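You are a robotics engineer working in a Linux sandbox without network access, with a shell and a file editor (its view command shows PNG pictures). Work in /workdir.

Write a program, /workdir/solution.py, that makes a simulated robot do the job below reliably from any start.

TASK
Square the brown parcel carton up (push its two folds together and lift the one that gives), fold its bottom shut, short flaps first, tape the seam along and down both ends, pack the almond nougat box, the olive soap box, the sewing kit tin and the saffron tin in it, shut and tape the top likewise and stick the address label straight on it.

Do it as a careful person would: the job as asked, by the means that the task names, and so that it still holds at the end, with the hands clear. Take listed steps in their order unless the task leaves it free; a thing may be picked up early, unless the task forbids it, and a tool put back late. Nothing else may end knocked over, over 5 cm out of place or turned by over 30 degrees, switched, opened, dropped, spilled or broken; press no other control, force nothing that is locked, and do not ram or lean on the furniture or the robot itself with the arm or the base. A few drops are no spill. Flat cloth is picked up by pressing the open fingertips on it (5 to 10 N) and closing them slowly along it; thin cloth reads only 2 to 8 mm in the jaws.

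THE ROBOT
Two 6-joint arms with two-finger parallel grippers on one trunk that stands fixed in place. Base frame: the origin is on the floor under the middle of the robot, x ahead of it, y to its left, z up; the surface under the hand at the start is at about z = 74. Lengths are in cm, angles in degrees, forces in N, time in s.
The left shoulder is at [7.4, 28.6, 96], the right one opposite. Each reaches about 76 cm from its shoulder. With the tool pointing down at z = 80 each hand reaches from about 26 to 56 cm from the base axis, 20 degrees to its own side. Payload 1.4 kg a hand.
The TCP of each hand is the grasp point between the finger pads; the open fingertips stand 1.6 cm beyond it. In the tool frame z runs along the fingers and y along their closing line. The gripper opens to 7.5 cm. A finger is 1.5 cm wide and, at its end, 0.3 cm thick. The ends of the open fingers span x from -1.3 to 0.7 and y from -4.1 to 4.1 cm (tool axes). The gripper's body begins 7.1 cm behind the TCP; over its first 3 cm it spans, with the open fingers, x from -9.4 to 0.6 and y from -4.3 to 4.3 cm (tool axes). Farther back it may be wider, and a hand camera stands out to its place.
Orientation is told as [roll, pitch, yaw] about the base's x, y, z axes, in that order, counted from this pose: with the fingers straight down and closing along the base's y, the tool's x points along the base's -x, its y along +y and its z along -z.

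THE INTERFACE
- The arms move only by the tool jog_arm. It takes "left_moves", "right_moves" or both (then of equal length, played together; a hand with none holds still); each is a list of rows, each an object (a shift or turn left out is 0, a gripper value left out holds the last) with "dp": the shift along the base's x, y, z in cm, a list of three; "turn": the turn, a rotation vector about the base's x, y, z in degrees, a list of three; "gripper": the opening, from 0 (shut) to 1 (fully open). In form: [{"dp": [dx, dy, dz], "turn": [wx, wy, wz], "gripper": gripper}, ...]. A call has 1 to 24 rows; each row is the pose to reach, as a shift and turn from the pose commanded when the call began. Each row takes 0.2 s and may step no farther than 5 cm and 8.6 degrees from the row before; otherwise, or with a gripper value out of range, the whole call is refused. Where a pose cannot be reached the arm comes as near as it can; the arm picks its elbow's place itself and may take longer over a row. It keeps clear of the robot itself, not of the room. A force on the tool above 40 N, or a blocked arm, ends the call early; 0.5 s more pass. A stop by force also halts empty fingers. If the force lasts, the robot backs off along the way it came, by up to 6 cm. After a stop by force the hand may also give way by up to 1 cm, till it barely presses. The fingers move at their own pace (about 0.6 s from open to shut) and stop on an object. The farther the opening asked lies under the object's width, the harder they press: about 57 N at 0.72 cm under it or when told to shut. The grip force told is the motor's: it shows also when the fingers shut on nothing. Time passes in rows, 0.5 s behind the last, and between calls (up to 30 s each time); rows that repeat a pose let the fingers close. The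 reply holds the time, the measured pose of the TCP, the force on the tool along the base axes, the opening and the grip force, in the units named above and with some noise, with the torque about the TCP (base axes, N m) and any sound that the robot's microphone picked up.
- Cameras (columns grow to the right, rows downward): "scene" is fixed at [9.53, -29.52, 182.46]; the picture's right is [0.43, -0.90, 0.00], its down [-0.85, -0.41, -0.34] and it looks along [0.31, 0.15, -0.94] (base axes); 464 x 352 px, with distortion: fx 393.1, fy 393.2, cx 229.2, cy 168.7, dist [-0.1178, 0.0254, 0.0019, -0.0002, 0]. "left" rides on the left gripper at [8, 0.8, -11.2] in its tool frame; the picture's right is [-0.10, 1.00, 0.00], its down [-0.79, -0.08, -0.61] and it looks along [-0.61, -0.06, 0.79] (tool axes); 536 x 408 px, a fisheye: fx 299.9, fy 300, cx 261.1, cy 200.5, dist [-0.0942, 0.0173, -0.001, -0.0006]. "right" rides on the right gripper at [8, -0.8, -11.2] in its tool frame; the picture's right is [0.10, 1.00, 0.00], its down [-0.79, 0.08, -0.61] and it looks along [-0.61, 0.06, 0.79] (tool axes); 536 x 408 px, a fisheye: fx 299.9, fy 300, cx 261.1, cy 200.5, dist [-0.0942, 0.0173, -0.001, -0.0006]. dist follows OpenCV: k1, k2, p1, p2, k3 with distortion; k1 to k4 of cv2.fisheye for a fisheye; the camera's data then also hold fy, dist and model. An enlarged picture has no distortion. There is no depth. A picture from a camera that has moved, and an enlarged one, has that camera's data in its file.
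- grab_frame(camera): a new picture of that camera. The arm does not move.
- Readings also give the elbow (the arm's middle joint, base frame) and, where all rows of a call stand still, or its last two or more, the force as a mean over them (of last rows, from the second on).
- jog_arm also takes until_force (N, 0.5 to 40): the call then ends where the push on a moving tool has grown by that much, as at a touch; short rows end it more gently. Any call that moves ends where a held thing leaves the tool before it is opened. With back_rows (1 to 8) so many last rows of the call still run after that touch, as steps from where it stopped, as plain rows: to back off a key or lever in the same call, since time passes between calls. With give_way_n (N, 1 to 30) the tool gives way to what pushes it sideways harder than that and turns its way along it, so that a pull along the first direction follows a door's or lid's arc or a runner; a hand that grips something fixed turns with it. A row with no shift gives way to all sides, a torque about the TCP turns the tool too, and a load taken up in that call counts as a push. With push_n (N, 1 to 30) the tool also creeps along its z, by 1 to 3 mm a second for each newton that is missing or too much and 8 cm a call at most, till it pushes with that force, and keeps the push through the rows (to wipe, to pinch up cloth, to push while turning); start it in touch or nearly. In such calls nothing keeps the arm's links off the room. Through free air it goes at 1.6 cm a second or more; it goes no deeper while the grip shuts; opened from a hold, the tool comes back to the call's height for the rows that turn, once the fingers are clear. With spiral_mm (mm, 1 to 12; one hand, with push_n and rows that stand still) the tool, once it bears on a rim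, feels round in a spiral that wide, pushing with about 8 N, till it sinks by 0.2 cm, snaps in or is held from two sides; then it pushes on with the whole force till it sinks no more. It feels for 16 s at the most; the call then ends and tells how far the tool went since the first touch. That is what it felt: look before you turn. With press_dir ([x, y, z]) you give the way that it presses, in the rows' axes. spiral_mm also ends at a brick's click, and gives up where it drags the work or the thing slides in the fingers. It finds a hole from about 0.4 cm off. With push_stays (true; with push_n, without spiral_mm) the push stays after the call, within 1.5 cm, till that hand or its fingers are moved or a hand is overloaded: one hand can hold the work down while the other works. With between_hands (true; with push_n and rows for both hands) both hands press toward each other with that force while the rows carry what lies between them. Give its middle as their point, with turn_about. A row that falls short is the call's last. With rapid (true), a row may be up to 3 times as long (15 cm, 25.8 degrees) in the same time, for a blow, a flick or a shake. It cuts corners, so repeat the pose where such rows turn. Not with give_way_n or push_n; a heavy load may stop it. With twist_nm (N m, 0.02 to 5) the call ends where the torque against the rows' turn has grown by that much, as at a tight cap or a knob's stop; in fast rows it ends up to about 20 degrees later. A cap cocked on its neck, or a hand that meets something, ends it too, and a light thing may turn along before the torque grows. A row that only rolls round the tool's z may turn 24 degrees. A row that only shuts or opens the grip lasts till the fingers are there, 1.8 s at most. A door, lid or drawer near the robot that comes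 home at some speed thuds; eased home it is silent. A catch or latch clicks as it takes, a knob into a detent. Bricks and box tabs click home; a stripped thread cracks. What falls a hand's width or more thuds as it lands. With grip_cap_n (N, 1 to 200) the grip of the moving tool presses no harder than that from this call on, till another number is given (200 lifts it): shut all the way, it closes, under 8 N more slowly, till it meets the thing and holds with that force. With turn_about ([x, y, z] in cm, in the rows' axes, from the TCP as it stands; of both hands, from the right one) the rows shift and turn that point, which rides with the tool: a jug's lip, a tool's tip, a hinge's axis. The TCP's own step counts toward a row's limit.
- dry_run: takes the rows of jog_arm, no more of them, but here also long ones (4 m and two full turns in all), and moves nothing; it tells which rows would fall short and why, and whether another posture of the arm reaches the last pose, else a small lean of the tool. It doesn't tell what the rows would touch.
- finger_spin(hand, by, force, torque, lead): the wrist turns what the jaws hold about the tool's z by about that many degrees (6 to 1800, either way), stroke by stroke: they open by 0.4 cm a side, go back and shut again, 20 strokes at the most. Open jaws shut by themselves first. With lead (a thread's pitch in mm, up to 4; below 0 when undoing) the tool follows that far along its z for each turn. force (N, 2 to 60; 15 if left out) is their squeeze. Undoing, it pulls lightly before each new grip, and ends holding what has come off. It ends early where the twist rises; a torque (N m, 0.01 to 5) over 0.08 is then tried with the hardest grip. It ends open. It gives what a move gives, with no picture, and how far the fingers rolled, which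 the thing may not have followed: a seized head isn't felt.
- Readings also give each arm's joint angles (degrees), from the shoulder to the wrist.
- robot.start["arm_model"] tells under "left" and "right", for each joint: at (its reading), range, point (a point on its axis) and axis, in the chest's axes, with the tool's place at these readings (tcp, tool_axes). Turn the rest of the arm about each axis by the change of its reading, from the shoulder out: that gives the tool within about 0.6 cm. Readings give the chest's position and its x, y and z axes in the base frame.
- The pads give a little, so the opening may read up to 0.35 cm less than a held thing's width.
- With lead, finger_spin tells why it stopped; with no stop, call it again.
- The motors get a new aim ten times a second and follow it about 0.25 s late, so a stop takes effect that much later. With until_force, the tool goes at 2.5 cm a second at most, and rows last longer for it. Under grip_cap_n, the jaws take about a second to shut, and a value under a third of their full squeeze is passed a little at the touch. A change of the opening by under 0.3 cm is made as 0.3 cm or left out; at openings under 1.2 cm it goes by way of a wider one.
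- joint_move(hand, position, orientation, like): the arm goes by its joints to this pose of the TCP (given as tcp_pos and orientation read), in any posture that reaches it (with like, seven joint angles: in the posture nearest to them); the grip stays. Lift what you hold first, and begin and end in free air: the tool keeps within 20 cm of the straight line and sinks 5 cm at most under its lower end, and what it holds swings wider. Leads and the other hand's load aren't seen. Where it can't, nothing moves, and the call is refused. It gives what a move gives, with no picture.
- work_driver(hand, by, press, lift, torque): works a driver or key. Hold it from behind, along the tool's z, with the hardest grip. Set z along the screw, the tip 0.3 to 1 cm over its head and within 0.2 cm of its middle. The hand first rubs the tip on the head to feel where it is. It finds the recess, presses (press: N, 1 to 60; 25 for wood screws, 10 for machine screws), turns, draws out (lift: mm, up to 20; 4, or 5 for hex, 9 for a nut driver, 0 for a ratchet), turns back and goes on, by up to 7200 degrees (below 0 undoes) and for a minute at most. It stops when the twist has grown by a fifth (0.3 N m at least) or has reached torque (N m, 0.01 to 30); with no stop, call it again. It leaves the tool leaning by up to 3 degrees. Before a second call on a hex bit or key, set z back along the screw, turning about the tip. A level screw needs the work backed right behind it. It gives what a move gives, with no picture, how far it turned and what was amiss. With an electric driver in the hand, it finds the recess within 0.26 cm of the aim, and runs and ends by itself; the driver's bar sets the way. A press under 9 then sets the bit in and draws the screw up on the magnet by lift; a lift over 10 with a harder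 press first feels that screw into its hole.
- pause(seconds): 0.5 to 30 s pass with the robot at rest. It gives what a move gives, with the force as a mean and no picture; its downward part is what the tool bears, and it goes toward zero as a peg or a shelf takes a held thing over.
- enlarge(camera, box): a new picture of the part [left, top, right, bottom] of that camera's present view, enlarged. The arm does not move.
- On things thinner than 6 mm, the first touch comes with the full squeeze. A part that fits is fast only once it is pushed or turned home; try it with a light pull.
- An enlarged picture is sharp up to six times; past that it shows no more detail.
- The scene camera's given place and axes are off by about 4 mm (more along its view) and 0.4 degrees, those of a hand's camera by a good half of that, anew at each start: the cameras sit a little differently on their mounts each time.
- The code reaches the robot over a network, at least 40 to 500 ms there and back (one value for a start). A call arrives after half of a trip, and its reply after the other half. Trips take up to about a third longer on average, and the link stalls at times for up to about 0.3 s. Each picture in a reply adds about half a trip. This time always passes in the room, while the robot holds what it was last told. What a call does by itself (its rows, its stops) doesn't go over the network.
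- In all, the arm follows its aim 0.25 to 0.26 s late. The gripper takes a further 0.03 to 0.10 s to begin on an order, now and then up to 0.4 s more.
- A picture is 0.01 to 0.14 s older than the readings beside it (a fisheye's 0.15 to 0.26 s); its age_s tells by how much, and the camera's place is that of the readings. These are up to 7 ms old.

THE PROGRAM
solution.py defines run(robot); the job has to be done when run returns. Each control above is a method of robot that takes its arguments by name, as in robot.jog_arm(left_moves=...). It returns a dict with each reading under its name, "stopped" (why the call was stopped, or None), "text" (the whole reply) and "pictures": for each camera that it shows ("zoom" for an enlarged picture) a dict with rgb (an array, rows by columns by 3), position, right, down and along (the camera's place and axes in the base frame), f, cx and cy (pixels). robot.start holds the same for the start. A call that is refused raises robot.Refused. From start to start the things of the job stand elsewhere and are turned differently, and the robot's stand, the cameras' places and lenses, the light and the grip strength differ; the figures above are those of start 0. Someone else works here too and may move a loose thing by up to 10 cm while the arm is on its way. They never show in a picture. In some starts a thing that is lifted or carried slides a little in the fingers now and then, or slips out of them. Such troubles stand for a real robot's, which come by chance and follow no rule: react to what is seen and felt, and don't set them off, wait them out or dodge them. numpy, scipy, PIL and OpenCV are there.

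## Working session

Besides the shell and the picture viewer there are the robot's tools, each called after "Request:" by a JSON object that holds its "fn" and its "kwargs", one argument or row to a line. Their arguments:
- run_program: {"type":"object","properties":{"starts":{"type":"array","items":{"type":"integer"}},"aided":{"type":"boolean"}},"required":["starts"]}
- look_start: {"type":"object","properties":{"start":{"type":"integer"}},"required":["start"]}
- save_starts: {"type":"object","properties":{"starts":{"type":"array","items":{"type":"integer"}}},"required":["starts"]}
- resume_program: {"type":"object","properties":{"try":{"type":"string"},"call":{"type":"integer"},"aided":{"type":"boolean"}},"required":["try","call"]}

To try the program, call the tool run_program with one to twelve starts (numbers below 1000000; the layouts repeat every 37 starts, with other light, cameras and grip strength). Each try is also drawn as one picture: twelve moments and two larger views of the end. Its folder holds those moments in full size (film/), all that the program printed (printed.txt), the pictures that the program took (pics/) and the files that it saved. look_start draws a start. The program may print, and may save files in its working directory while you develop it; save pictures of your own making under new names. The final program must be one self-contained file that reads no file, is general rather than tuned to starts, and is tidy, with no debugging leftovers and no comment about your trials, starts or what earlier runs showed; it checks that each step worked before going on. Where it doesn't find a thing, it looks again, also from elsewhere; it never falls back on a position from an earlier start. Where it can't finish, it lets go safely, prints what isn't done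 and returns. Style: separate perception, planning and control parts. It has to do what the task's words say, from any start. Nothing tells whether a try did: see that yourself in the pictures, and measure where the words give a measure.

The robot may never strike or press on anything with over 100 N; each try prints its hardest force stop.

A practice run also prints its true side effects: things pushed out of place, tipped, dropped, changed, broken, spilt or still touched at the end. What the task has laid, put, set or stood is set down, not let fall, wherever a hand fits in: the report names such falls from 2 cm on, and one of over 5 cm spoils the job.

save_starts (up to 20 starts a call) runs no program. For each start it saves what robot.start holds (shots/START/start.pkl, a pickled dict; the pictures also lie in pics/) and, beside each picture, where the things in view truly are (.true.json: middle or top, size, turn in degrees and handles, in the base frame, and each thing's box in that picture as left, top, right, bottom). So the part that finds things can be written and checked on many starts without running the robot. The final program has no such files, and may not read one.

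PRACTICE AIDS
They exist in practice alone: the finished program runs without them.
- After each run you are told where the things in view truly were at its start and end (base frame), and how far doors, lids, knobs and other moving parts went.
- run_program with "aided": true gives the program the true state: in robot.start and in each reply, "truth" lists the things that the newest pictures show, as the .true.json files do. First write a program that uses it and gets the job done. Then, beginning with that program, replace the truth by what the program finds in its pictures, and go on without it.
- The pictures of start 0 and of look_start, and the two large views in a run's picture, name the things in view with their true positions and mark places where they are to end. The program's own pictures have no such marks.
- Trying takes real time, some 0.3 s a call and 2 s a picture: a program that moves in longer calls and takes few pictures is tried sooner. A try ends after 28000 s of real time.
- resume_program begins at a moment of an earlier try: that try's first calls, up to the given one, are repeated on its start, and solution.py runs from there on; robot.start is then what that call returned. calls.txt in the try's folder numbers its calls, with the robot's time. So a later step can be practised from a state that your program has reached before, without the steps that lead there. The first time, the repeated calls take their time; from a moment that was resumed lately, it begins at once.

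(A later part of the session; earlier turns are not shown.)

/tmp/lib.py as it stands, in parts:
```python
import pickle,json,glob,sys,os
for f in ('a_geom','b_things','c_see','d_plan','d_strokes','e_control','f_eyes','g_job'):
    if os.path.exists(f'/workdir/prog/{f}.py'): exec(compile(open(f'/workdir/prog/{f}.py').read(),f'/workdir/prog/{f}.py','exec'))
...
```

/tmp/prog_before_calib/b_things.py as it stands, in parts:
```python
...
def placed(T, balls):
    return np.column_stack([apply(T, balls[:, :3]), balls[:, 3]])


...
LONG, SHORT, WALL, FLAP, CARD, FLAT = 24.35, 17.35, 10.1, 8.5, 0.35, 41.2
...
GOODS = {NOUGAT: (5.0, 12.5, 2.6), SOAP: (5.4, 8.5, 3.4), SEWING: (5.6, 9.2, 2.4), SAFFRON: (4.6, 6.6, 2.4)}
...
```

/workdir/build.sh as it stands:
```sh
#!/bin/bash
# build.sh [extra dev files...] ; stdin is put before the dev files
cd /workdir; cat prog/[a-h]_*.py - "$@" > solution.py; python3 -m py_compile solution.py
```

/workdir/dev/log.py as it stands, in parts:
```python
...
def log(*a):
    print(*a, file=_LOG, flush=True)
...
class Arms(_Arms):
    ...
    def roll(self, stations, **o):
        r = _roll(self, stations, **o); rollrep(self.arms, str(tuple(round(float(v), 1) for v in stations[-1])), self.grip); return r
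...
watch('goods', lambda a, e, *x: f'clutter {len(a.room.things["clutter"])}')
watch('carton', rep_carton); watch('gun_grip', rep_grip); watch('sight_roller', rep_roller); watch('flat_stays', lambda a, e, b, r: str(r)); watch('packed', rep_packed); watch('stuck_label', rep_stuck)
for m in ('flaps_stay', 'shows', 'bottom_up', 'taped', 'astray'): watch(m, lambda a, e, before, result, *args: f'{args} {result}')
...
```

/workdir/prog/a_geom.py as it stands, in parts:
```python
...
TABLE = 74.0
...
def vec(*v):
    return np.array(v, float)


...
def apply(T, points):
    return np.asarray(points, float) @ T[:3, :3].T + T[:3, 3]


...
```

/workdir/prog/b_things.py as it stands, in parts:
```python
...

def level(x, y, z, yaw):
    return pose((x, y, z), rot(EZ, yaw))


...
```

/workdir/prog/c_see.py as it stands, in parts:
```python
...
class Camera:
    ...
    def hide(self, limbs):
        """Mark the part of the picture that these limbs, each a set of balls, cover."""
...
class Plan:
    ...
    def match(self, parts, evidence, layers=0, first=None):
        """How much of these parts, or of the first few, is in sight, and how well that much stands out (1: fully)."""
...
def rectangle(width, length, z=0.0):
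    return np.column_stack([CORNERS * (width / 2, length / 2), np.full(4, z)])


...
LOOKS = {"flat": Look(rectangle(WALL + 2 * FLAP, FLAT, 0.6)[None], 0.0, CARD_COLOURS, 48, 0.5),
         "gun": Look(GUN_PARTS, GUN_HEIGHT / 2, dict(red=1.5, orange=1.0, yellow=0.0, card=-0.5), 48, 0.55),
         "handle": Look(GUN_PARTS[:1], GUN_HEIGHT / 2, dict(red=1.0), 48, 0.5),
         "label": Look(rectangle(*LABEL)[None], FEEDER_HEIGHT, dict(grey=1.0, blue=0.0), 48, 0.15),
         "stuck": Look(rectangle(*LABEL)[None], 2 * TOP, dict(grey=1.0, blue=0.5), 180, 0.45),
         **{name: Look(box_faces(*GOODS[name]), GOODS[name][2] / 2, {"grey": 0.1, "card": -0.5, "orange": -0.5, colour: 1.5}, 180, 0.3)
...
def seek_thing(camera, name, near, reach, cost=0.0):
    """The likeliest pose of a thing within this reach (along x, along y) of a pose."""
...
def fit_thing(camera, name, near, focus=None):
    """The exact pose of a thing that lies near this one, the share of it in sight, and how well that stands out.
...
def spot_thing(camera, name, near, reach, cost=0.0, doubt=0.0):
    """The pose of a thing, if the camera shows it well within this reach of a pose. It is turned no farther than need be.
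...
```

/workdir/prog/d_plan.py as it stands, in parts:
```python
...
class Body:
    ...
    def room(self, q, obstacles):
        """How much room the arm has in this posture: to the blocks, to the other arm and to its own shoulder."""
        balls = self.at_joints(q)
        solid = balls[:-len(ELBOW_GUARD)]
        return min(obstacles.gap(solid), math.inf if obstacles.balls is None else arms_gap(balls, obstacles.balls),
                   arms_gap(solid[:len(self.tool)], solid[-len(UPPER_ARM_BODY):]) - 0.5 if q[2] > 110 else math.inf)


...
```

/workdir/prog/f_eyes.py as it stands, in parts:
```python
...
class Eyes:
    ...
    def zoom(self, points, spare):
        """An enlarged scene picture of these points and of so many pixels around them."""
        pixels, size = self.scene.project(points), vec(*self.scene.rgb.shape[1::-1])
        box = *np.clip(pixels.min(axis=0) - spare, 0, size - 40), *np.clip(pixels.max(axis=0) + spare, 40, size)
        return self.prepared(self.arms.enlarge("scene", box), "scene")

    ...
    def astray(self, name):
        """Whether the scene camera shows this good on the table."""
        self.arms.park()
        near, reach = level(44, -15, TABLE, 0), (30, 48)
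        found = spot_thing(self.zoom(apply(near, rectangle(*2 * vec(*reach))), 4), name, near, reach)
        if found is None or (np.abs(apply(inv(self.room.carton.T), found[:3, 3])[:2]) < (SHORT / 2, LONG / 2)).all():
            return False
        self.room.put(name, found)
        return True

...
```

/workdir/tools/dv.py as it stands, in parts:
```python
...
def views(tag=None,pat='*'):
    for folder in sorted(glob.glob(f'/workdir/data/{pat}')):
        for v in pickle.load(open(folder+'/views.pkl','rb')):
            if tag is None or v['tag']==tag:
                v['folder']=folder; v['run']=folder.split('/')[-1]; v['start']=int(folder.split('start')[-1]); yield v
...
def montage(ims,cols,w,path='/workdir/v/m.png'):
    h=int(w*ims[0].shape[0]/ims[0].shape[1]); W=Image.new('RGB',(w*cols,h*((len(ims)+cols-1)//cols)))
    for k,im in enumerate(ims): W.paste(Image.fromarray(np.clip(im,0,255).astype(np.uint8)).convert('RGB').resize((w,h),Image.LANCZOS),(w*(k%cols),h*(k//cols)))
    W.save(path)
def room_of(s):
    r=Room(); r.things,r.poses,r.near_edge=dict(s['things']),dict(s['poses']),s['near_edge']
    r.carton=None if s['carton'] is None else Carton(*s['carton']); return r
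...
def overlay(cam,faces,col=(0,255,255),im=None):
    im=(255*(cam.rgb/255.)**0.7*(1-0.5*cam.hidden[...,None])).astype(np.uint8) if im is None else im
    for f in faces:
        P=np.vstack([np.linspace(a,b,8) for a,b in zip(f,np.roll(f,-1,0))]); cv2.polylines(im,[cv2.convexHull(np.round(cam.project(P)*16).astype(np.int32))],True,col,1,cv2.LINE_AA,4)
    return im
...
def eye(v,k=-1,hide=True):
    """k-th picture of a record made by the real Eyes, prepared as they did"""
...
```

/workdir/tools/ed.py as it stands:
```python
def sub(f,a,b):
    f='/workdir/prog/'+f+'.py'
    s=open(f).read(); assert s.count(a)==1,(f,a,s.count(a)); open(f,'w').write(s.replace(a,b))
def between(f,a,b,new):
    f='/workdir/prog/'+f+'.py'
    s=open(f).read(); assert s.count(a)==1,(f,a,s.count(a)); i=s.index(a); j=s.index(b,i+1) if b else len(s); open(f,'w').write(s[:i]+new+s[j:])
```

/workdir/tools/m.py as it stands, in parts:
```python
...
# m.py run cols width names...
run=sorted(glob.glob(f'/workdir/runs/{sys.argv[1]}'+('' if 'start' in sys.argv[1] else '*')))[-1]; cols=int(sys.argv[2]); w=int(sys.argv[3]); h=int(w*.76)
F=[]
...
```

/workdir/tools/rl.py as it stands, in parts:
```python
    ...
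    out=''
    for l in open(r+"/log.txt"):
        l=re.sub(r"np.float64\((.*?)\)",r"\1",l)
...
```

```bash
cd /workdir; sed -n 290,420p prog/c_see.py; sed -n 60,80p tools/dv.py
```

```text
    return moved @ near, *plan.match(apply(moved, parts), evidence)


def lightness(camera, name, T):
    """How light a good's top is against the table around it."""
    width, length, height = GOODS[name]
    plan = Plan(camera, T @ pose((0, 0, height / 2)), (width / 2 + 3, length / 2 + 3), 0.2)
    top = plan.seen & (plan.draw(apply(T, [rectangle(width - 1, length - 1, height / 2)])) > 0)
    bare = plan.seen & (plan.colours["table"] > 0.7)
    return np.median(plan.light[top]) / (np.median(plan.light[bare]) + 1) if top.any() and bare.any() else 1.0


def spot_thing(camera, name, near, reach, cost=0.0, doubt=0.0):
    """The pose of a thing, if the camera shows it well within this reach of a pose. It is turned no farther than need be.

    Away from that pose it has to stand out better, by doubt."""
    T, share, contrast = fit_thing(camera, name, seek_thing(camera, name, near, reach, cost))
    T = T @ level(0, 0, 0, 180 * (name in GOODS and T[:3, 0] @ near[:3, 0] < 0))
    least = LOOKS[name].contrast + doubt * np.greater(apart(near, T), (2, 10)).any()
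    return None if share < 0.45 or contrast < least or (name == SEWING and lightness(camera, name, T) < 0.72) else T


def find_clutter(camera, known):
    """Blocks for the small things that stand among the goods, other than these known parts."""
    plans = [Plan(camera, pose((46, -48, TABLE + z)), (28, 22), 0.3) for z in (0.3, 3.4)]
    taken = np.all([plan.seen & (plan.colours["table"] < 0.4) & ~ndimage.binary_dilation(plan.draw(known) > 0, iterations=2)
                    for plan in plans], axis=0)
    numbers, count = ndimage.label(ndimage.binary_opening(taken, np.ones((3, 3))))
    outlines = [cv2.minAreaRect(plans[0].points[numbers == k + 1][:, :2].astype(np.float32)) for k in range(count)]
    return [block(level(*middle, TABLE + 2.8, yaw), (*size, 5.6)) for middle, size, yaw in outlines if 4 < np.prod(size) < 90]


def steepest(plan, axis, width):
    """The point along an axis of a map beyond which it is most greener than before, over this width."""
    greenness = np.clip(plan.tints @ unit(PALETTE["table"][0]), 0, 0.2)
    counts = plan.sure * (plan.colours["table"] + plan.colours["grey"])
    window = np.ones(round(width / plan.cell))
    means = (np.convolve((greenness * counts).sum(axis=1 - axis), window, "valid") + 0.1 * len(window)) \
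        / (np.convolve(counts.sum(axis=1 - axis), window, "valid") + len(window))
    return np.moveaxis(plan.points, axis, 0)[np.argmax(means[len(window):] - means[:-len(window)]) + len(window), 0]


def find_bounds(camera, beside):
    """The table's near edge (x), and the foot (x) and left end (y) of the leaflet that stands right of this y."""
    plan = Plan(camera, pose((29, -30, TABLE)), (13, 60), 0.3)
    bare = plan.evidence(table=1.0, card=0.0, red=0.0, orange=0.0).sum(axis=1) + 2
    near = plan.points[np.argmin(np.cumsum(bare)), 0, 0]
    foot = steepest(Plan(camera, level(near + 43, beside - 26, TABLE, 180), (14, 10), 0.3), 0, 3)[0]
    board = pose((foot, beside - 7, TABLE), rot(EY, LEAFLET_LEAN - 90)) @ pose((3.5, 0, 0))
    return near, foot, steepest(Plan(camera, board, (2.5, 24), 0.3), 1, 5)[1]


# --------------------------------------------------------------------------------------
# Calibration. The flat carton's outline, seen from many sides, tells how the arms and cameras are off
# --------------------------------------------------------------------------------------

FLAT_PANELS = np.array([[(x, y, z + d) for x in (-half, half) for y, z in ends for d in (-CARD / 2, CARD / 2)] for half, *ends in (
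    (13.65, (-3.5, 0.18), (20.5, 0.18)), (13.25, (3.5, 1.18), (20.5, 0.58)),
    (13.65, (-20.5, 1.18), (3.5, 1.18)), (13.25, (-20.5, 0.78), (-3.5, 0.18)))])


def outline_marks(camera, flat, reach):
    """Marks on the flat carton's outline, sought within this reach of where it should lie.

    Each has a ray in the camera's axes, and a point of the outline and its normal in the flat's frame."""
    plan = Plan(camera, flat @ pose(0.7 * EZ), (15 + reach, 22 + reach), 0.1)
    inside = (plan.draw(apply(flat, FLAT_PANELS)) > 0).astype(np.uint8)
    rim = max(cv2.findContours(inside, cv2.RETR_EXTERNAL, cv2.CHAIN_APPROX_NONE)[0], key=len)[::8, 0, ::-1]
    normals = (np.roll(rim, -1, axis=0) - np.roll(rim, 1, axis=0))[:, ::-1] * (1, -1)
    normals = normals / np.linalg.norm(normals, axis=1, keepdims=True)
    steps = np.arange(-round(reach / plan.cell), round(reach / plan.cell) + 1)
    lines = np.moveaxis(rim[:, None] + steps[:, None] * normals[:, None], -1, 0)
    layers = (plan.seen, plan.colours["table"], plan.colours["card"], np.log(plan.light + 12) / 2,
              plan.tints @ unit(np.subtract(*PALETTE["table"], *PALETTE["card"])))
    marks = []
    for cell, normal, seen, table, card, *shades in zip(rim, normals, *(
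            ndimage.map_coordinates(layer.astype(np.float32), lines, order=1) for layer in layers)):
        k = np.argmax(np.convolve(table, np.repeat((1, -1), 5), "same")[9:-9]) + 9
        if seen[k - 9:k + 9].min() > 0.99 and table[k + 3:k + 7].mean() > 0.7 and card[k - 9:k - 2].max() > 0.7:
            beyond = np.average(steps[k - 3:k + 4], weights=(np.gradient(shades, axis=1) ** 2).sum(axis=0)[k - 3:k + 4] ** 2)
            point, outward = vec(*plan.low + plan.cell * cell, 0.7), vec(*normal, 0)
            marks.append((unit(apply(inv(camera.T) @ flat, point + beyond * plan.cell * outward)), point, outward))
    return np.reshape(marks, (-1, 3, 3))


def misses(marks, camera):
    """How far (cm) the rays of a camera at this pose in the flat's frame pass outside their marks."""
    rays, points, normals = marks[:, 0] @ camera[:3, :3].T, marks[:, 1], marks[:, 2]
    hits = camera[:3, 3] + rays * (points[:, 2:] - camera[2, 3]) / np.minimum(rays[:, 2:], -0.05)
    return ((hits - points) * normals).sum(axis=1)


def best_fit(errors, spreads, values):
    """The values near these that make most of the errors (cm) vanish. They are expected within these spreads of zero."""
    for tolerance in (2.0, 1.0, 0.6, 0.4, 0.25, 0.15, 0.15, 0.15):
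        left = errors(values)
        slopes = np.array([(errors(values + 1e-3 * step) - left) / 1e-3 for step in np.eye(len(values))])
        weighted = 0.1 * slopes / (tolerance ** 2 + left ** 2)
        values = values - np.linalg.solve(weighted @ slopes.T + np.diag(spreads ** -2.0), weighted @ left + values / spreads ** 2)
    return values


def nudge(values):
    return pose(values[:3], from_rotvec(values[3:]))


def calibrate_scene(camera, flat):
    """How the scene camera is off on its mount, as a motion in the base frame, if the flat carton truly lies here."""
    seen, stated = fit_thing(camera, "flat", seek_thing(camera, "flat", flat, (4, 4), 0.5))[0], camera.T
    marks = outline_marks(camera, seen, 1.6)
    if len(marks) < 50:
        return pose((flat - seen)[:3, 3])
    values = best_fit(lambda values: misses(marks, inv(flat) @ stated @ nudge(values)), vec(0.4, 0.4, 0.6, 0.4, 0.4, 0.4), np.zeros(6))
    return stated @ nudge(values) @ inv(stated)


def anchored(hand, values):
    """The bias of an arm with these joint offsets whose TCP, straight ahead and pointing down, is off by this much."""
    q = joints_for(hand, pose(ARM_FOOT[hand] + (40, 0, -12), TOOL_DOWN), UNBIASED)[0]
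    return np.r_[values[:6], values[6:] + (arm_frames(hand, q, UNBIASED)[-1] - arm_frames(hand, q + values[:6], UNBIASED)[-1])[:3, 3]]


def calibrate_arms(views, flat):
    """Each arm's bias, how its camera is off on its mount, where the flat carton lies, and by how much marks are still missed.

    Each view holds a hand, the reading of its tool and its picture of the flat carton."""
    stated = [(hand, joints_for(hand, reading, UNBIASED)[0], inv(reading) @ camera.T) for hand, reading, camera in views]
    values, spreads = np.zeros(33), np.r_[1.2, 1.2, 1, np.tile(vec(0.7, 0.7, 0.7, 3, 2, 3, *[0.2] * 9), 2)]

    def meaning(values):
        arms = dict(zip(HANDS, values[3:].reshape(2, 15)))
    BIAS.update(b.get('bias',dict.fromkeys(HANDS,UNBIASED)))
    if 'mounts' in b: cam.T=b['mounts'][key]@cam.T if key=='scene' else v['at'][key]@inv(as_read(key,v['at'][key]))@cam.T@b['mounts'][key]
    elif key=='scene': cam.T[:3,3]+=b['offset']
    if hide:
        cam.hide(TRUNK)
        for h in HANDS: cam.hide(limbs(h,v['at'][h],v['opening'][h])[:3 if h==name else None])
    return cam
```

```bash
cd /workdir; sed -n 260,498p prog/d_strokes.py
```

```text
def plan_twisting(room, hand, side, last, balls):
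    """The grip on a flap that keeps the hand clear of the room and of the other arm."""
    stations = [(angle, off, around(room, room.carton.folded(**{side: angle}), (), balls))
                for angle, off in ((0, 5), (0, 0), (30, 0), (last, 0), (0.6 * last, 5))]
    width = LONG + SHORT - SIDES[side][1]
    options = [(abs(slant) / 200 + abs(share) / 3 + abs(6.5 - lever) / 3, (slant, share * width, lever, flip))
               for slant in (*range(-90, -39, 10), *range(-35, 36, 5), *range(40, 91, 10))
               for share in (0, -0.12, 0.12, -0.24, 0.24, -0.35, 0.35) for lever in (7, 6, 5) for flip in (1, -1)
               if FLAP - lever + 1.6 * cosd(slant) > 3]
    return best_of(Body(hand, 3.6), options, lambda grip: [
        (twisting(room.carton, hand, side, grip, angle, off=off), obstacles) for angle, off, obstacles in stations], 1.7)[0]


def holding(carton, style, force=0.0):
    """Command for the left hand to keep the left short flap under the long ones."""
    frame = carton.flap_frame("left", 100)
    return pushing("left", apply(frame, (CARD / 2, 0, style[3])), pointing(carton, "left", *style[:3]), -frame[:3, 0], force)


def plan_holding(room, last):
    """The style of that hold which leaves most room to the long flaps as they are turned in."""
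    stages = [around(room, room.carton.folded(near=angle, far=angle), ("left", "right")) for angle in (0, 30, last)]
    options = [(abs(turn) / 200 + abs(skew) / 100 + abs(lean - 35) / 100 + (6 - lever) / 8, (turn, skew, lean, lever))
               for turn in range(-60, 61, 15) for skew in (0, -10, 10) for lean in (10, 20, 35, 45, 55) for lever in (6, 4.5)]
    return best_of(Body("left", tips=False), options, lambda style: [(holding(room.carton, style), each) for each in stages])[0]


# --------------------------------------------------------------------------------------
# Taping. The tape runs along the carton's -y: up the first wall, over the top, down the last wall
# --------------------------------------------------------------------------------------

UPRIGHT_GRIP = pose((-9.6, -1.3, 0.2), rot(EY, -6))


def at_handle(point, yaw, lean=0.0, force=0.0):
    """Command for the left hand at the gun's handle, leaning at least this far and bearing this force."""
    return pressing("left", pose(point, reaching("left", point - EZ, yaw, 0, lean)), force * EZ)


# Stations of the roller: (along, drop below the top, face, the gun's tilt, force, distance off the surface)
FIRST_WALL, ON_TOP, LAST_WALL = -90, 0, 90
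OVER_FIRST, ABOVE_FIRST = (-END - 1, 0, ON_TOP, -5, 0, 7), (-END, -3, FIRST_WALL, -40, 0, 2.5)
BEFORE_FIRST, ON_FIRST = (-END, 5.5, FIRST_WALL, -41, 0, 2.5), (-END, 5.5, FIRST_WALL, -44, 5)
UP_FIRST_WALL = [(-END, 0.5, FIRST_WALL, -43, 5), (-END, -1, FIRST_WALL, -42, 4.5), (-END, -2.8, FIRST_WALL, -38, 3)]
ONTO_TOP, MIDWAY = (1.8 - END, 0, ON_TOP, -33), (-3, 0, ON_TOP, -22, 6)
SECOND_HALF = [(3, 0, ON_TOP, 5, 6), (9, 0, ON_TOP, 36, 6), (END + 0.1, 0, ON_TOP, 44, 5)]
OFF_TOP = [(END + 0.6, 0, ON_TOP, 44, 0, 0.5), (END, -1.5, LAST_WALL, 41, 0, 2)]
BEFORE_LAST, WITHDRAWN = (END, 3.2, LAST_WALL, 41, 0, 2), (-8, 0, ON_TOP, -8, 0, 7)
DOWN_LAST_WALL = [(END, 3.2, LAST_WALL, 47, 0, 0.3)] + [(END, drop, LAST_WALL, 47, 5) for drop in (3.2, 0.9, 5.5)]
CUT = [(END, 5, LAST_WALL, 26, 4), (END, 4, LAST_WALL, 28, 0, 2.5), (END, -9, LAST_WALL, 15, 0, 2.5)]
FIRST_LEG = [OVER_FIRST, BEFORE_FIRST, ON_FIRST, UP_FIRST_WALL[-1], (*ONTO_TOP, 6), MIDWAY]
LAST_LEG = [MIDWAY, *SECOND_HALF, OFF_TOP[-1], BEFORE_LAST, *DOWN_LAST_WALL[::3], CUT[-1]]


def seam_station(carton, along, drop, face, tilt, force=0.0, off=0.0):
    """Gun pose with the roller on the seam's line, and the force with which it presses there."""
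    ahead = -carton.T[:3, 1]
    normal = cosd(face) * EZ + sind(face) * ahead
    centre = apply(carton.T, (0, -along, TOP - drop)) + (ROLLER_RADIUS + off) * normal
    x, y = -cosd(tilt) * EZ - sind(tilt) * ahead, -cosd(tilt) * ahead + sind(tilt) * EZ
    return pose(centre, np.column_stack([x, y, np.cross(x, y)])) @ pose(-ROLLER), -force * normal


def rolling(carton, grip, *station):
    """Command for the left hand, which holds the gun with this grip, to press the roller on at a station."""
    gun, push = seam_station(carton, *station)
    return exerting("left", gun @ grip, [(GUN_WEIGHT * EZ, apply(gun, GUN_MIDDLE)), (push, apply(gun, ROLLER))])


def seam_hold(carton, along, style, force=0.0, off=0.0):
    """Command for the open right hand to press both long flaps down."""
    turn, lean = style
    R = rot(carton.T[:3, 0], lean) @ down(carton.yaw + 90 + turn)
    return pushing("right", apply(carton.T, (0, -along, TOP + off)), R, -EZ, force)


def edge_hold(carton, along, R, force=0.0, off=0.0):
    """Command for the shut right hand to hold the carton down beside the tape."""
    return pushing("right", apply(carton.T, (SHORT / 2 - 2, -along, TOP + off)), R, -EZ, force)


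def gun_arm(grip):
    return Body("left", HANDLE_WIDTH, placed(inv(grip), GUN_BODY), tips=False)


def gun_sweep(carton, grip, stations):
    """Balls of the left arm and the gun at these stations, and of the arm as it is commanded there."""
    gun, bare = gun_arm(grip), Body("left", HANDLE_WIDTH)
    return np.vstack([gun.at(seam_station(carton, *station)[0] @ grip) for station in stations]
                     + [bare.at(rolling(carton, grip, *station)) for station in stations])


def plan_taping(room, carton, grip):
    """How the right hand holds the shut carton for the first and for the last leg of the tape."""
    first, last = (Obstacles(room.blocks(("carton",)), gun_sweep(carton, grip, leg)) for leg in (FIRST_LEG, LAST_LEG))
    options = [(abs(along - 3) / 8 + abs(lean - 30) / 80 + abs(turn) / 400, (along, (turn, lean)))
               for along in (1, 3, 5, 7) for lean in (0, 15, 30, 45) for turn in (0, 180)]
    seam = best_of(Body("right", 7.5), options, lambda hold: [
        (seam_hold(carton, *hold, force, off), first) for force, off in ((0, 8), (0, 0), (12, 0))])[0]
    options = [(cost + abs(along) / 12, (along, R)) for along in (0, -4, 4, 7) for cost, R in tool_options(20, 20, 45)]
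    edge = best_of(Body("right"), options, lambda hold: [
        (edge_hold(carton, *hold, force, off), last) for force, off in ((0, 3), (0, 0), (12, 0))])[0]
    return seam, edge


class Workplace:
    """Rates places at which the carton, with its lower flaps as given, could be folded and taped."""

    def __init__(self, room, lower):
        gripping = block(room.poses["gun"] @ pose(HANDLE + 14 * EZ), (20, 11, 20))
        self.standing = Obstacles(room.blocks(("table", "carton")) + [gripping])
        self.taping, self.arm = Obstacles(room.blocks(("carton", "gun"))), gun_arm(UPRIGHT_GRIP)
        self.edges, self.lower = outline(Carton((0, 0, 0, 90), 60, lower)), lower

    def spares(self, place):
        """The room (cm) that is left in each of several respects."""
        ends = (BEFORE_FIRST, ON_FIRST, ABOVE_FIRST, OFF_TOP[-1], BEFORE_LAST, DOWN_LAST_WALL[-1], CUT[-1])
        yield self.standing.gap(placed(level(*place[:2], 0, place[2]), self.edges)) - 0.5
        carton = Carton(place, 90, self.lower)
        for station in ends:
            yield margin(self.arm, [(seam_station(carton, *station)[0] @ UPRIGHT_GRIP, self.taping)]) - 0.5
            yield reach("left", rolling(carton, UPRIGHT_GRIP, *station)) / 3
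        if self.lower:
            yield 1 + min(reach("right", T) for T in stowing(carton, *SLOTS[SEWING])) / 4
        sweep = gun_sweep(carton, UPRIGHT_GRIP, LAST_LEG[3:-1])
        yield max(arms_gap(sweep, Body("right").at(edge_hold(carton, *hold, 12))) - 0.6
                  for hold in ((-4, down(35, 25, 65)), (4, down(35, 25, 65)), (7, down(35, 40, 45))))


def work_spot(room, lower):
    """Where the carton, with its lower flaps as given, has most room to be folded and taped."""
    spares = Workplace(room, lower).spares

    def cost(place):
        x, y, yaw, _ = place
        overhang = max(room.near_edge + 13 - x, 0)
        return overhang / 3 + abs(x - 42) / 8 + max(x - 44, 0) / 8 + abs(y - 2) / 20 + abs(yaw + 46) / 40

    score, best = -99.0, None
    for place in sorted(itertools.product(range(37, 50), range(-10, 13), range(-61, -30, 3), [90]), key=cost):
        rating = 1.5 - cost(place)
        if rating <= score:
            break
        for spare in spares(place):
            rating = min(rating, spare - cost(place))
            if rating <= score:
                break
        if rating > score:
            score, best = rating, vec(*place)
    return best


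# --------------------------------------------------------------------------------------
# Packing: two stacks, which leave the right short flap room to be folded well over
# --------------------------------------------------------------------------------------

# Where the hand lets go in the carton (across, along, above the floor, lean), and how far off its middle it may hold the good
SLOTS = {NOUGAT: (-4.0, 1.7, 0, 16), SOAP: (3.8, 1.7, 0, 16), SEWING: (-3.8, 1.9, 2.6, 15), SAFFRON: (3.7, 1.7, 3.4, 15)}
HOLDS = {NOUGAT: (0, -1, -2, -3), SOAP: (0, 1, -1, -2), SEWING: (0, -1, -2), SAFFRON: (0, -1)}


def good_grip(good, size, along, lean, turn=0.0, tilt=0.0):
    """TCP pose at a good, off its middle by along; the hand may be turned against it and tilted sideways."""
    frame = good @ pose((0, 0, 2.0 - size[2] / 2), rot(EZ, 180 * (abs(turn) > 90))) @ pose((0, along, 0))
    return frame @ pose(R=rot(EZ, wrap(turn, 180)) @ rot(EY, tilt) @ down(90, lean))


def stowing(carton, across, along, height, lean):
    """TCP poses above, on the way to and at a slot. The hand enters amid the flaps, tilted away from the wall."""
    amid = 0.17 * lean - 0.9
    return [carton.T @ pose((x, y, z + 3.35 - WALL / 2), rot(EY, -14 * np.sign(across)) @ down(90, tipped))
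            for x, y, z, tipped in ((0.4 * across, 2, 20.5, 28), (0.4 * across, amid, 12, lean),
                                    (0.7 * across, amid, 6 + height / 2, lean), (across, along, 3.5 + height * 0.7, lean),
                                    (across, along, height, lean))]


def plan_fetching(room, name):
    """Poses above and at a good with a grip that suits its slot."""
    size, good, obstacles = GOODS[name], room.poses[name], Obstacles(room.blocks((name, "table")))
    options = [(rank / 8 + abs(more) / 40 + abs(tilt) / 25 + abs(wrap(turn, 180)) / 40, (along, SLOTS[name][3] + more, turn, tilt))
               for rank, along in enumerate(HOLDS[name]) for more in (0, 10, -10, -18, 20, 30)
               for turn in (0, 180, 25, -25, 155, -155) for tilt in (0, -12, 12)]

    def fetching(choice):
        return [shifted(good_grip(good, size, *choice), up * EZ) for up in (6.5, 0)]

    return fetching(best_of(Body("right", 7.5), options, lambda choice: [(T, obstacles) for T in fetching(choice)], 1.0)[0])


# --------------------------------------------------------------------------------------
# Labelling
# --------------------------------------------------------------------------------------

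def label_grip(label, turn, flip, pitch, twist=0.0):
    """TCP pose with the jaws above and below the label's free end, from its right side by turn."""
    R = rot(EY, pitch) @ rot(EX, -twist) @ tool_axes(heading(turn), flip * EZ)
    return label @ tip_at((1.5 - LABEL[0] / 2, -1.5 * sind(turn), 0), R)


def label_place(carton, side):
    """Where the label is to lie: on a long flap, along the seam."""
    return carton.T @ pose((side * (SHORT - LABEL[1] - 1.6) / 2, 0, TOP + CARD), rot(EZ, -90))


def laying(place, turn, flip, pitch, twist, height):
    """TCP pose with the label's far end at its place and the pinched end this high."""
    length = LABEL[0] - 1.5
    ahead = length - math.sqrt(length ** 2 - min(height, 7) ** 2)
    return label_grip(place @ pose((ahead, 0, height)), turn, flip, pitch, twist)


def plan_labelling(room):
    """A grip (turn, flip) on the label, the hand's tilt at the feeder, and the flap and the tilt for laying it."""
    label, body, obstacles, plans = room.poses["label"], Body("left", 4.5), Obstacles(room.blocks()), []
    for grip in itertools.product((0, 20, 35, 50, 65), (1, -1)):
        options = [(pitch / 45 + abs(twist) / 30, (pitch, twist)) for pitch in (0, 10, 20, 30, 40) for twist in (0, 10, 20)]
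        tilt, first = best_of(body, options, lambda tilt: [
            (shifted(label_grip(label, *grip, *tilt), up * EZ - back * label[:3, 0]), obstacles) for up, back in ((0.5, 2), (0.5, 4), (11, 0))], 1.0)
        options = [(abs(pitch - 30) / 60 + abs(twist) / 20 + side / 10, (side, pitch, twist))
                   for side in (-1, 1) for pitch in (20, 30, 40, 50) for twist in (0, 10)]
        lay, last = best_of(Body("left", 1.0, tips=False), options, lambda lay: [
            (laying(label_place(room.carton, lay[0]), *grip, *lay[1:], height), obstacles) for height in (9, 1.2)], 0.8)
        plans.append((min(first, 1.0) + 3 * min(last, 0.2) - tilt[0] / 45 - tilt[1] / 30 - grip[0] / 200, grip, tilt, lay))
    return max(plans)[1:]


def smoothing(place, R, x, y, force=0.0, off=0.0):
    """Command for the shut right hand to press on the label at this point of it."""
    return pushing("right", apply(place, (x, y, off)), R, -EZ, force)


def plan_smoothing(room, place, balls):
    """The right hand's orientation for pressing the label on while the left hand still holds its end."""
    beside, alone = Obstacles(room.blocks(), balls), Obstacles(room.blocks())
    return best_of(Body("right", tips=False), tool_options(20, 15, 25), lambda R: [
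        (smoothing(place, R, 9, 0, 0, 6), beside), (smoothing(place, R, 3.5, 0), beside),
        (smoothing(place, R, -4.5, 3), alone), (smoothing(place, R, -4.5, -3), alone)], 1.0)[0]
```

```bash
cd /workdir; export OMP_NUM_THREADS=1 OPENBLAS_NUM_THREADS=1
python3 - <<'EOF'
exec(open('tools/ed.py').read())
sub('f_eyes','''        found = spot_thing(self.zoom(apply(near, rectangle(*2 * vec(*reach))), 4), name, near, reach)
''','''        camera = self.zoom(apply(near, rectangle(*2 * vec(*reach))), 4)
        camera.hide([corner_balls(*block) for thing in ("gun", *GOODS) for block in self.room.things.get(thing, ())])
        found = spot_thing(camera, name, near, reach)
''')
sub('b_things','''def level(x, y, z, yaw):''','''def corner_balls(T, half):
    return placed(T, np.array(list(itertools.product(*zip(-half, half), [0]))))


def level(x, y, z, yaw):''')
EOF
cat > /tmp/as.py <<'EOF'
exec(open('/workdir/tools/dv.py').read())
ims=[]
for v in views('astray'):
    cam=eye(v); room=room_of(v['before']['room']); name=v['args'][0]; near, reach = level(44, -15, TABLE, 0), (30, 48)
    cam.hide([corner_balls(*b) for thing in ("gun", *GOODS) for b in room.things.get(thing, ())])
    T=spot_thing(cam,name,near,reach); t=v['truth'].get(name,{})
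    print(v['run'],name,None if T is None else T[:3,3],t.get('centre'),t.get('tilt'), fit_thing(cam,name,seek_thing(cam,name,near,reach))[1:])
    ims.append(overlay(cam,[] if T is None else apply(T,LOOKS[name].parts)))
montage(ims,2,500)
EOF
python3 /tmp/as.py
```

```text
138_start35 olive soap box [ 43.4  -21.37  75.7 ] [43.4, -21.5, 75.7] 0 (np.float64(1.0), np.float32(0.56752515))
142_start8 almond nougat box [ 45.12 -51.67  75.3 ] [45.3, -51.5, 75.3] 0 (np.float64(1.0), np.float32(0.5661196))
142_start8 almond nougat box [ 44.52 -51.37  75.3 ] [44.7, -51.2, 75.3] 0 (np.float64(1.0), np.float32(0.56008005))
142_start8 saffron tin [ 72.87 -22.35  75.2 ] [72.7, -22.1, 75.2] 0 (np.float64(0.9896323519805602), np.float32(0.5756617))
```

```bash
cd /workdir; echo "" | ./build.sh dev/log.py; cat > tools/sm.py <<'EOF'
import sys,glob,re
# sm.py run : only what is unusual
for r in sorted(glob.glob(f'/workdir/runs/{sys.argv[1]}'+('' if 'start' in sys.argv[1] else '*'))):
    print('####',r.split('/')[-1]); step=-1; marks=[]
    for l in open(r+'/log.txt'):
        m=re.match(r'== (\w+).*\[(\d+)\]',l)
        if m: step=m.group(1); marks.append(m.group(2)); continue
        odd=re.search(r'STOP|SHORT|FAILED|RAISED|UNSEEN|lacks|astray|False|None|report failed',l) and 'bottom_up () False' not in l and 'seen err None' not in l or 'bottom_up () True' in l
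        odd=odd or ('HEARD' in l and not re.search(r'(last_wall|lay)/roll[ ,]*((snap|rip)[, ]*)+$',l)) or 'stuck_label' in l
        e=re.search(r' carton .* err \[(.*?),(.*?),(.*?)\]',l)
        if e and (abs(float(e[1]))>1 or abs(float(e[2]))>1 or abs(float(e[3]))>4): odd=True
        if odd: print(' ',step,re.sub(r' +',' ',l.strip().replace('; the commanded pose is now the measured one',''))[:150])
    print('  calls',' '.join(marks), open(r+'/printed.txt').read().strip()[:300])
EOF
```

```text
(no output)
```

Request:
{"fn": "run_program", "kwargs": {
  "starts": [41,29,11,36],
  "aided": true
}}

```text
start 41: the program ran to its end; ended at 1044 s after 387 calls; force stops 0; side effects: none; picture: runs/143_start41/film.png
truly, at the start (base frame, cm): brown parcel carton middle [34.4, -6.9, 74.2], turned -106.0 degrees; almond nougat box middle [46.7, -52.8, 75.3], turned 112.0 degrees; brown parcel carton inside top [30.1, -5.7, 82.8], turned -106.0 degrees; olive soap box middle [35.0, -48.8, 75.7], turned 1.0 degrees; sewing kit tin middle [24.9, -42.7, 75.2], turned 164.0 degrees; saffron tin middle [53.7, -35.8, 75.2], turned -25.0 degrees; address label middle [50.4, 31.7, 81.5], turned -70.0 degrees; brown parcel carton right wall middle [28.8, -26.6, 74.5], turned to 2.0 degrees (shut 90.0, open 0.0); brown parcel carton back top flap middle [38.8, -25.8, 75.2], turned to 0.0 degrees (shut 90.0, open 0.0); brown parcel carton back wall middle [29.8, -23.2, 75.2], turned to 178.0 degrees (shut 90.0, open 0.0); brown parcel carton right bottom flap middle [20.1, -24.2, 74.5], turned to -0.0 degrees (shut 90.0, open 0.0); label feeder middle [52.8, 32.6, 77.7], turned -70.0 degrees; brown parcel carton back bottom flap middle [20.7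, -20.7, 75.2], turned to 0.0 degrees (shut 90.0, open 0.0); red tape gun middle [40.0, 14.9, 76.9], turned -2.0 degrees; softener insert middle [32.5, -63.6, 75.9], turned -87.0 degrees; liquid detergent gate middle [45.0, -64.0, 76.8], turned -85.0 degrees
truly, at the end (base frame, cm): brown parcel carton middle [34.0, 1.7, 87.6], turned -150.0 degrees; almond nougat box middle [46.7, -52.8, 75.3], turned 112.0 degrees; brown parcel carton inside top [38.4, -5.8, 92.1], turned -150.0 degrees; olive soap box middle [35.0, -48.8, 75.7], turned 1.0 degrees; sewing kit tin middle [24.9, -42.7, 75.2], turned 164.0 degrees; saffron tin middle [53.7, -35.8, 75.2], turned -25.0 degrees; address label middle [50.4, 31.7, 81.5], turned -70.0 degrees; label feeder middle [52.8, 32.6, 77.7], turned -70.0 degrees; red tape gun middle [41.3, 13.9, 76.9], turned -3.0 degrees; brown parcel carton left wall middle [48.7, 0.1, 87.6], turned to 87.7 degrees (shut 90.0, open 0.0); brown parcel carton left bottom flap middle [44.8, -1.9, 92.1], turned to 93.1 degrees (shut 90.0, open 0.0); brown parcel carton front bottom flap middle [36.2, -2.0, 92.7], turned to 90.3 degrees (shut 90.0, open 0.0); brown parcel carton left top flap middle [48.7, 0.1, 78.7], turned to -0.0 degrees (shut 90.0, open 0.0); brown parcel carton front top flap middle [34.1, 1.7, 78.3], turned to 0.9 degrees (shut 90.0, open 0.0); brown parcel carton back bottom flap middle [40.0, -9.9, 92.7], turned to 90.4 degrees (shut 90.0, open 0.0); carton leaflet middle [68.8, -1.9, 87.3], turned -92.0 degrees
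truly, parts that move: brown parcel carton right wall turns from 90 (shut) to 0 (open) degrees: 2 at the start, 2 to 135 on the way, 87.7 at the end; brown parcel carton back top flap turns from 90 (shut) to 0 (open) degrees: 0 at the start, -1.1 to 4.6 on the way, -0.6 at the end; brown parcel carton back wall turns from 90 (shut) to 0 (open) degrees: 178 at the start, 45 to 178 on the way, 92.3 at the end; brown parcel carton right bottom flap turns from 90 (shut) to 0 (open) degrees: -0 at the start, -1.1 to 162.3 on the way, 97.9 at the end; brown parcel carton back bottom flap turns from 90 (shut) to 0 (open) degrees: 0 at the start, -6.1 to 90.5 on the way, 90.4 at the end; brown parcel carton left bottom flap turns from 90 (shut) to 0 (open) degrees: 0 at the start, -1.2 to 154.2 on the way, 93.1 at the end; brown parcel carton left wall turns from 90 (shut) to 0 (open) degrees: 2 at the start, 2 to 135 on the way, 87.7 at the end; brown parcel carton front bottom flap turns from 90 (shut) to 0 (open) degrees: 0 at the start, -1.1 to 90.4 on the way, 90.3 at the end
Taping broke off: the tape gun has left the seam
FAILED tape the bottom Failure('the tape does not cover the seam')

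start 29: the program ran to its end; ended at 1588 s after 556 calls; force stops 0; side effects: parcel label is still touched; parcel label does not stay where it was left; picture: runs/143_start29/film.png
truly, at the start (base frame, cm): brown parcel carton middle [38.3, -5.0, 74.2], turned -77.0 degrees; almond nougat box middle [31.3, -47.3, 75.3], turned 60.0 degrees; brown parcel carton inside top [33.9, -6.0, 82.8], turned -77.0 degrees; olive soap box middle [50.0, -51.3, 75.7], turned -160.0 degrees; sewing kit tin middle [55.1, -37.9, 75.2], turned -77.0 degrees; saffron tin middle [45.3, -39.0, 75.2], turned -180.0 degrees; address label middle [37.3, 31.7, 81.5], turned -92.0 degrees; label feeder middle [39.9, 31.6, 77.7], turned -92.0 degrees; softener insert middle [37.5, -63.6, 75.9], turned -87.0 degrees; red tape gun middle [45.6, 16.0, 76.9], turned -1.0 degrees; drawer front panel middle [33.3, -80.0, 77.6], turned -90.0 degrees; brown parcel carton right bottom flap middle [34.2, -27.0, 74.5], turned to -0.0 degrees (shut 90.0, open 0.0); brown parcel carton back bottom flap middle [33.1, -23.7, 75.2], turned to 0.0 degrees (shut 90.0, open 0.0); liquid detergent gate middle [50.0, -64.0, 76.8], turned -85.0 degrees; brown parcel carton left wall middle [37.5, -1.6, 74.9], turned to 2.0 degrees (shut 90.0, open 0.0); brown parcel carton left top flap middle [46.2, 0.5, 74.9], turned to 0.0 degrees (shut 90.0, open 0.0)
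truly, at the end (base frame, cm): brown parcel carton middle [47.9, -8.0, 79.2], turned -93.0 degrees; sewing kit tin middle [35.2, -6.0, 78.5], turned -4.0 degrees; address label middle [26.3, 28.3, 102.5], turned -1.0 degrees; label feeder middle [39.9, 31.6, 77.7], turned -92.0 degrees; softener insert middle [37.5, -63.6, 75.9], turned -87.0 degrees; brown parcel carton left top flap middle [39.8, 0.0, 83.9], turned to 89.8 degrees (shut 90.0, open 0.0); brown parcel carton left wall middle [39.8, 4.3, 79.2], turned to 87.7 degrees (shut 90.0, open 0.0); red tape gun middle [45.6, 14.4, 76.9], turned 13.0 degrees; drawer front panel middle [33.3, -80.0, 77.6], turned -90.0 degrees
truly, parts that move: brown parcel carton right bottom flap turns from 90 (shut) to 0 (open) degrees: -0 at the start, -1.2 to 163.1 on the way, 89.7 at the end; brown parcel carton back bottom flap turns from 90 (shut) to 0 (open) degrees: 0 at the start, -7.1 to 90.5 on the way, 90 at the end; brown parcel carton left wall turns from 90 (shut) to 0 (open) degrees: 2 at the start, 2 to 135 on the way, 87.7 at the end; brown parcel carton left top flap turns from 90 (shut) to 0 (open) degrees: 0 at the start, -0.1 to 111.9 on the way, 89.8 at the end; brown parcel carton left bottom flap turns from 90 (shut) to 0 (open) degrees: 0 at the start, -0.1 to 154.1 on the way, 89.7 at the end; brown parcel carton front bottom flap turns from 90 (shut) to 0 (open) degrees: 0 at the start, -1.8 to 90.3 on the way, 90 at the end; brown parcel carton back wall turns from 90 (shut) to 0 (open) degrees: 178 at the start, 45 to 178 on the way, 92.3 at the end; brown parcel carton front top flap turns from 90 (shut) to 0 (open) degrees: 0 at the start, -3.1 to 90.3 on the way, 90.1 at the end
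Taping broke off: the tape gun has left the seam

start 11: the program ran to its end; ended at 1694 s after 521 calls; force stops 0; side effects: none; picture: runs/143_start11/film.png
truly, at the start (base frame, cm): brown parcel carton middle [43.9, -6.2, 74.2], turned -96.0 degrees; almond nougat box middle [38.5, -53.0, 75.3], turned -78.0 degrees; brown parcel carton inside top [39.5, -5.7, 82.8], turned -96.0 degrees; olive soap box middle [36.4, -39.5, 75.7], turned -143.0 degrees; sewing kit tin middle [60.3, -44.1, 75.2], turned -87.0 degrees; saffron tin middle [56.9, -53.2, 75.2], turned -161.0 degrees; address label middle [47.3, 32.0, 81.5], turned -92.0 degrees; softener insert middle [37.5, -63.6, 75.9], turned -87.0 degrees; label feeder middle [49.9, 31.9, 77.7], turned -92.0 degrees; drawer front panel middle [33.3, -80.0, 77.6], turned -90.0 degrees; red tape gun middle [46.7, 16.1, 76.9], turned 6.0 degrees; liquid detergent gate middle [50.0, -64.0, 76.8], turned -85.0 degrees; soap drawer body middle [49.6, -80.0, 76.4], turned -90.0 degrees; brown parcel carton right bottom flap middle [32.7, -25.6, 74.5], turned to -0.0 degrees (shut 90.0, open 0.0); bleach insert middle [36.5, -95.9, 75.9], turned -94.0 degrees; brown parcel carton left bottom flap middle [35.3, -1.7, 74.9], turned to 0.0 degrees (shut 90.0, open 0.0)
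truly, at the end (base frame, cm): brown parcel carton middle [49.5, -6.3, 79.2], turned -90.0 degrees; address label middle [35.8, -6.6, 84.5], turned 179.0 degrees; softener insert middle [37.5, -63.6, 75.9], turned -87.0 degrees; label feeder middle [49.9, 31.9, 77.7], turned -92.0 degrees; brown parcel carton left top flap middle [40.9, 1.2, 83.9], turned to 89.9 degrees (shut 90.0, open 0.0); brown parcel carton left wall middle [40.7, 5.5, 79.2], turned to 87.8 degrees (shut 90.0, open 0.0); red tape gun middle [47.5, 15.1, 76.9], turned 4.0 degrees; drawer front panel middle [33.3, -80.0, 77.6], turned -90.0 degrees; brown parcel carton back top flap middle [36.4, -7.1, 84.3], turned to 90.2 degrees (shut 90.0, open 0.0)
truly, parts that move: brown parcel carton right bottom flap turns from 90 (shut) to 0 (open) degrees: -0 at the start, -1.2 to 163.5 on the way, 89.7 at the end; brown parcel carton left bottom flap turns from 90 (shut) to 0 (open) degrees: 0 at the start, -0.2 to 146.8 on the way, 89.7 at the end; brown parcel carton back bottom flap turns from 90 (shut) to 0 (open) degrees: 0 at the start, -3.7 to 90.5 on the way, 90 at the end; brown parcel carton left wall turns from 90 (shut) to 0 (open) degrees: 2 at the start, 2 to 135 on the way, 87.8 at the end; brown parcel carton front bottom flap turns from 90 (shut) to 0 (open) degrees: 0 at the start, -2.3 to 90.3 on the way, 90 at the end; brown parcel carton left top flap turns from 90 (shut) to 0 (open) degrees: 0 at the start, -0.1 to 112 on the way, 89.9 at the end; brown parcel carton front top flap turns from 90 (shut) to 0 (open) degrees: 0 at the start, -2.6 to 90.3 on the way, 90.2 at the end; brown parcel carton back wall turns from 90 (shut) to 0 (open) degrees: 178 at the start, 45 to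 178 on the way, 92.2 at the end

start 36: the program ran to its end; ended at 1457 s after 449 calls; force stops 0; side effects: none; picture: runs/143_start36/film.png
truly, at the start (base frame, cm): almond nougat box middle [28.0, -40.9, 75.3], turned -161.0 degrees; brown parcel carton inside top [30.4, -8.8, 82.8], turned -63.0 degrees; olive soap box middle [39.7, -51.9, 75.7], turned -35.0 degrees; sewing kit tin middle [57.5, -35.8, 75.2], turned -86.0 degrees; saffron tin middle [56.6, -57.5, 75.2], turned -71.0 degrees; address label middle [36.7, 33.4, 81.5], turned -96.0 degrees; brown parcel carton left wall middle [32.8, -3.6, 74.9], turned to 2.0 degrees (shut 90.0, open 0.0); brown parcel carton left bottom flap middle [24.8, -7.7, 74.9], turned to 0.0 degrees (shut 90.0, open 0.0); brown parcel carton back bottom flap middle [33.8, -26.1, 75.2], turned to 0.0 degrees (shut 90.0, open 0.0); brown parcel carton front bottom flap middle [26.0, -11.0, 74.2], turned to 0.0 degrees (shut 90.0, open 0.0); brown parcel carton left top flap middle [40.8, 0.5, 74.9], turned to 0.0 degrees (shut 90.0, open 0.0); brown parcel carton front top flap middle [42.7, -2.5, 74.2], turned to 0.0 degrees (shut 90.0, open 0.0); brown parcel carton back wall middle [42.1, -21.9, 75.2], turned to 178.0 degrees (shut 90.0, open 0.0); red tape gun middle [46.5, 15.9, 76.9], turned -2.0 degrees; softener insert middle [37.5, -63.6, 75.9], turned -87.0 degrees; brown parcel carton back top flap middle [50.5, -17.6, 75.2], turned to 0.0 degrees (shut 90.0, open 0.0)
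truly, at the end (base frame, cm): brown parcel carton middle [48.9, -6.5, 79.2], turned -92.0 degrees; address label middle [35.0, -6.0, 84.5], turned 178.0 degrees; label feeder middle [39.3, 33.1, 77.7], turned -96.0 degrees; softener insert middle [37.5, -63.6, 75.9], turned -87.0 degrees; brown parcel carton left top flap middle [40.7, 1.4, 83.9], turned to 89.9 degrees (shut 90.0, open 0.0); brown parcel carton left wall middle [40.7, 5.7, 79.2], turned to 87.9 degrees (shut 90.0, open 0.0); red tape gun middle [47.7, 15.0, 76.9], turned -3.0 degrees; drawer front panel middle [33.3, -80.0, 77.6], turned -90.0 degrees; brown parcel carton back top flap middle [35.8, -6.6, 84.3], turned to 90.1 degrees (shut 90.0, open 0.0)
truly, parts that move: brown parcel carton left wall turns from 90 (shut) to 0 (open) degrees: 2 at the start, 2 to 135 on the way, 87.9 at the end; brown parcel carton left bottom flap turns from 90 (shut) to 0 (open) degrees: 0 at the start, -0.1 to 156.5 on the way, 89.7 at the end; brown parcel carton back bottom flap turns from 90 (shut) to 0 (open) degrees: 0 at the start, -7.3 to 90.4 on the way, 90 at the end; brown parcel carton front bottom flap turns from 90 (shut) to 0 (open) degrees: 0 at the start, -1.5 to 90.4 on the way, 90 at the end; brown parcel carton left top flap turns from 90 (shut) to 0 (open) degrees: 0 at the start, -0.1 to 112 on the way, 89.9 at the end; brown parcel carton front top flap turns from 90 (shut) to 0 (open) degrees: 0 at the start, -2.6 to 90.3 on the way, 90.1 at the end; brown parcel carton back wall turns from 90 (shut) to 0 (open) degrees: 178 at the start, 45 to 178 on the way, 92.1 at the end; brown parcel carton back top flap turns from 90 (shut) to 0 (open) degrees: 0 at the start, -0.8 to 90.3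 on the way, 90.1 at the end
```

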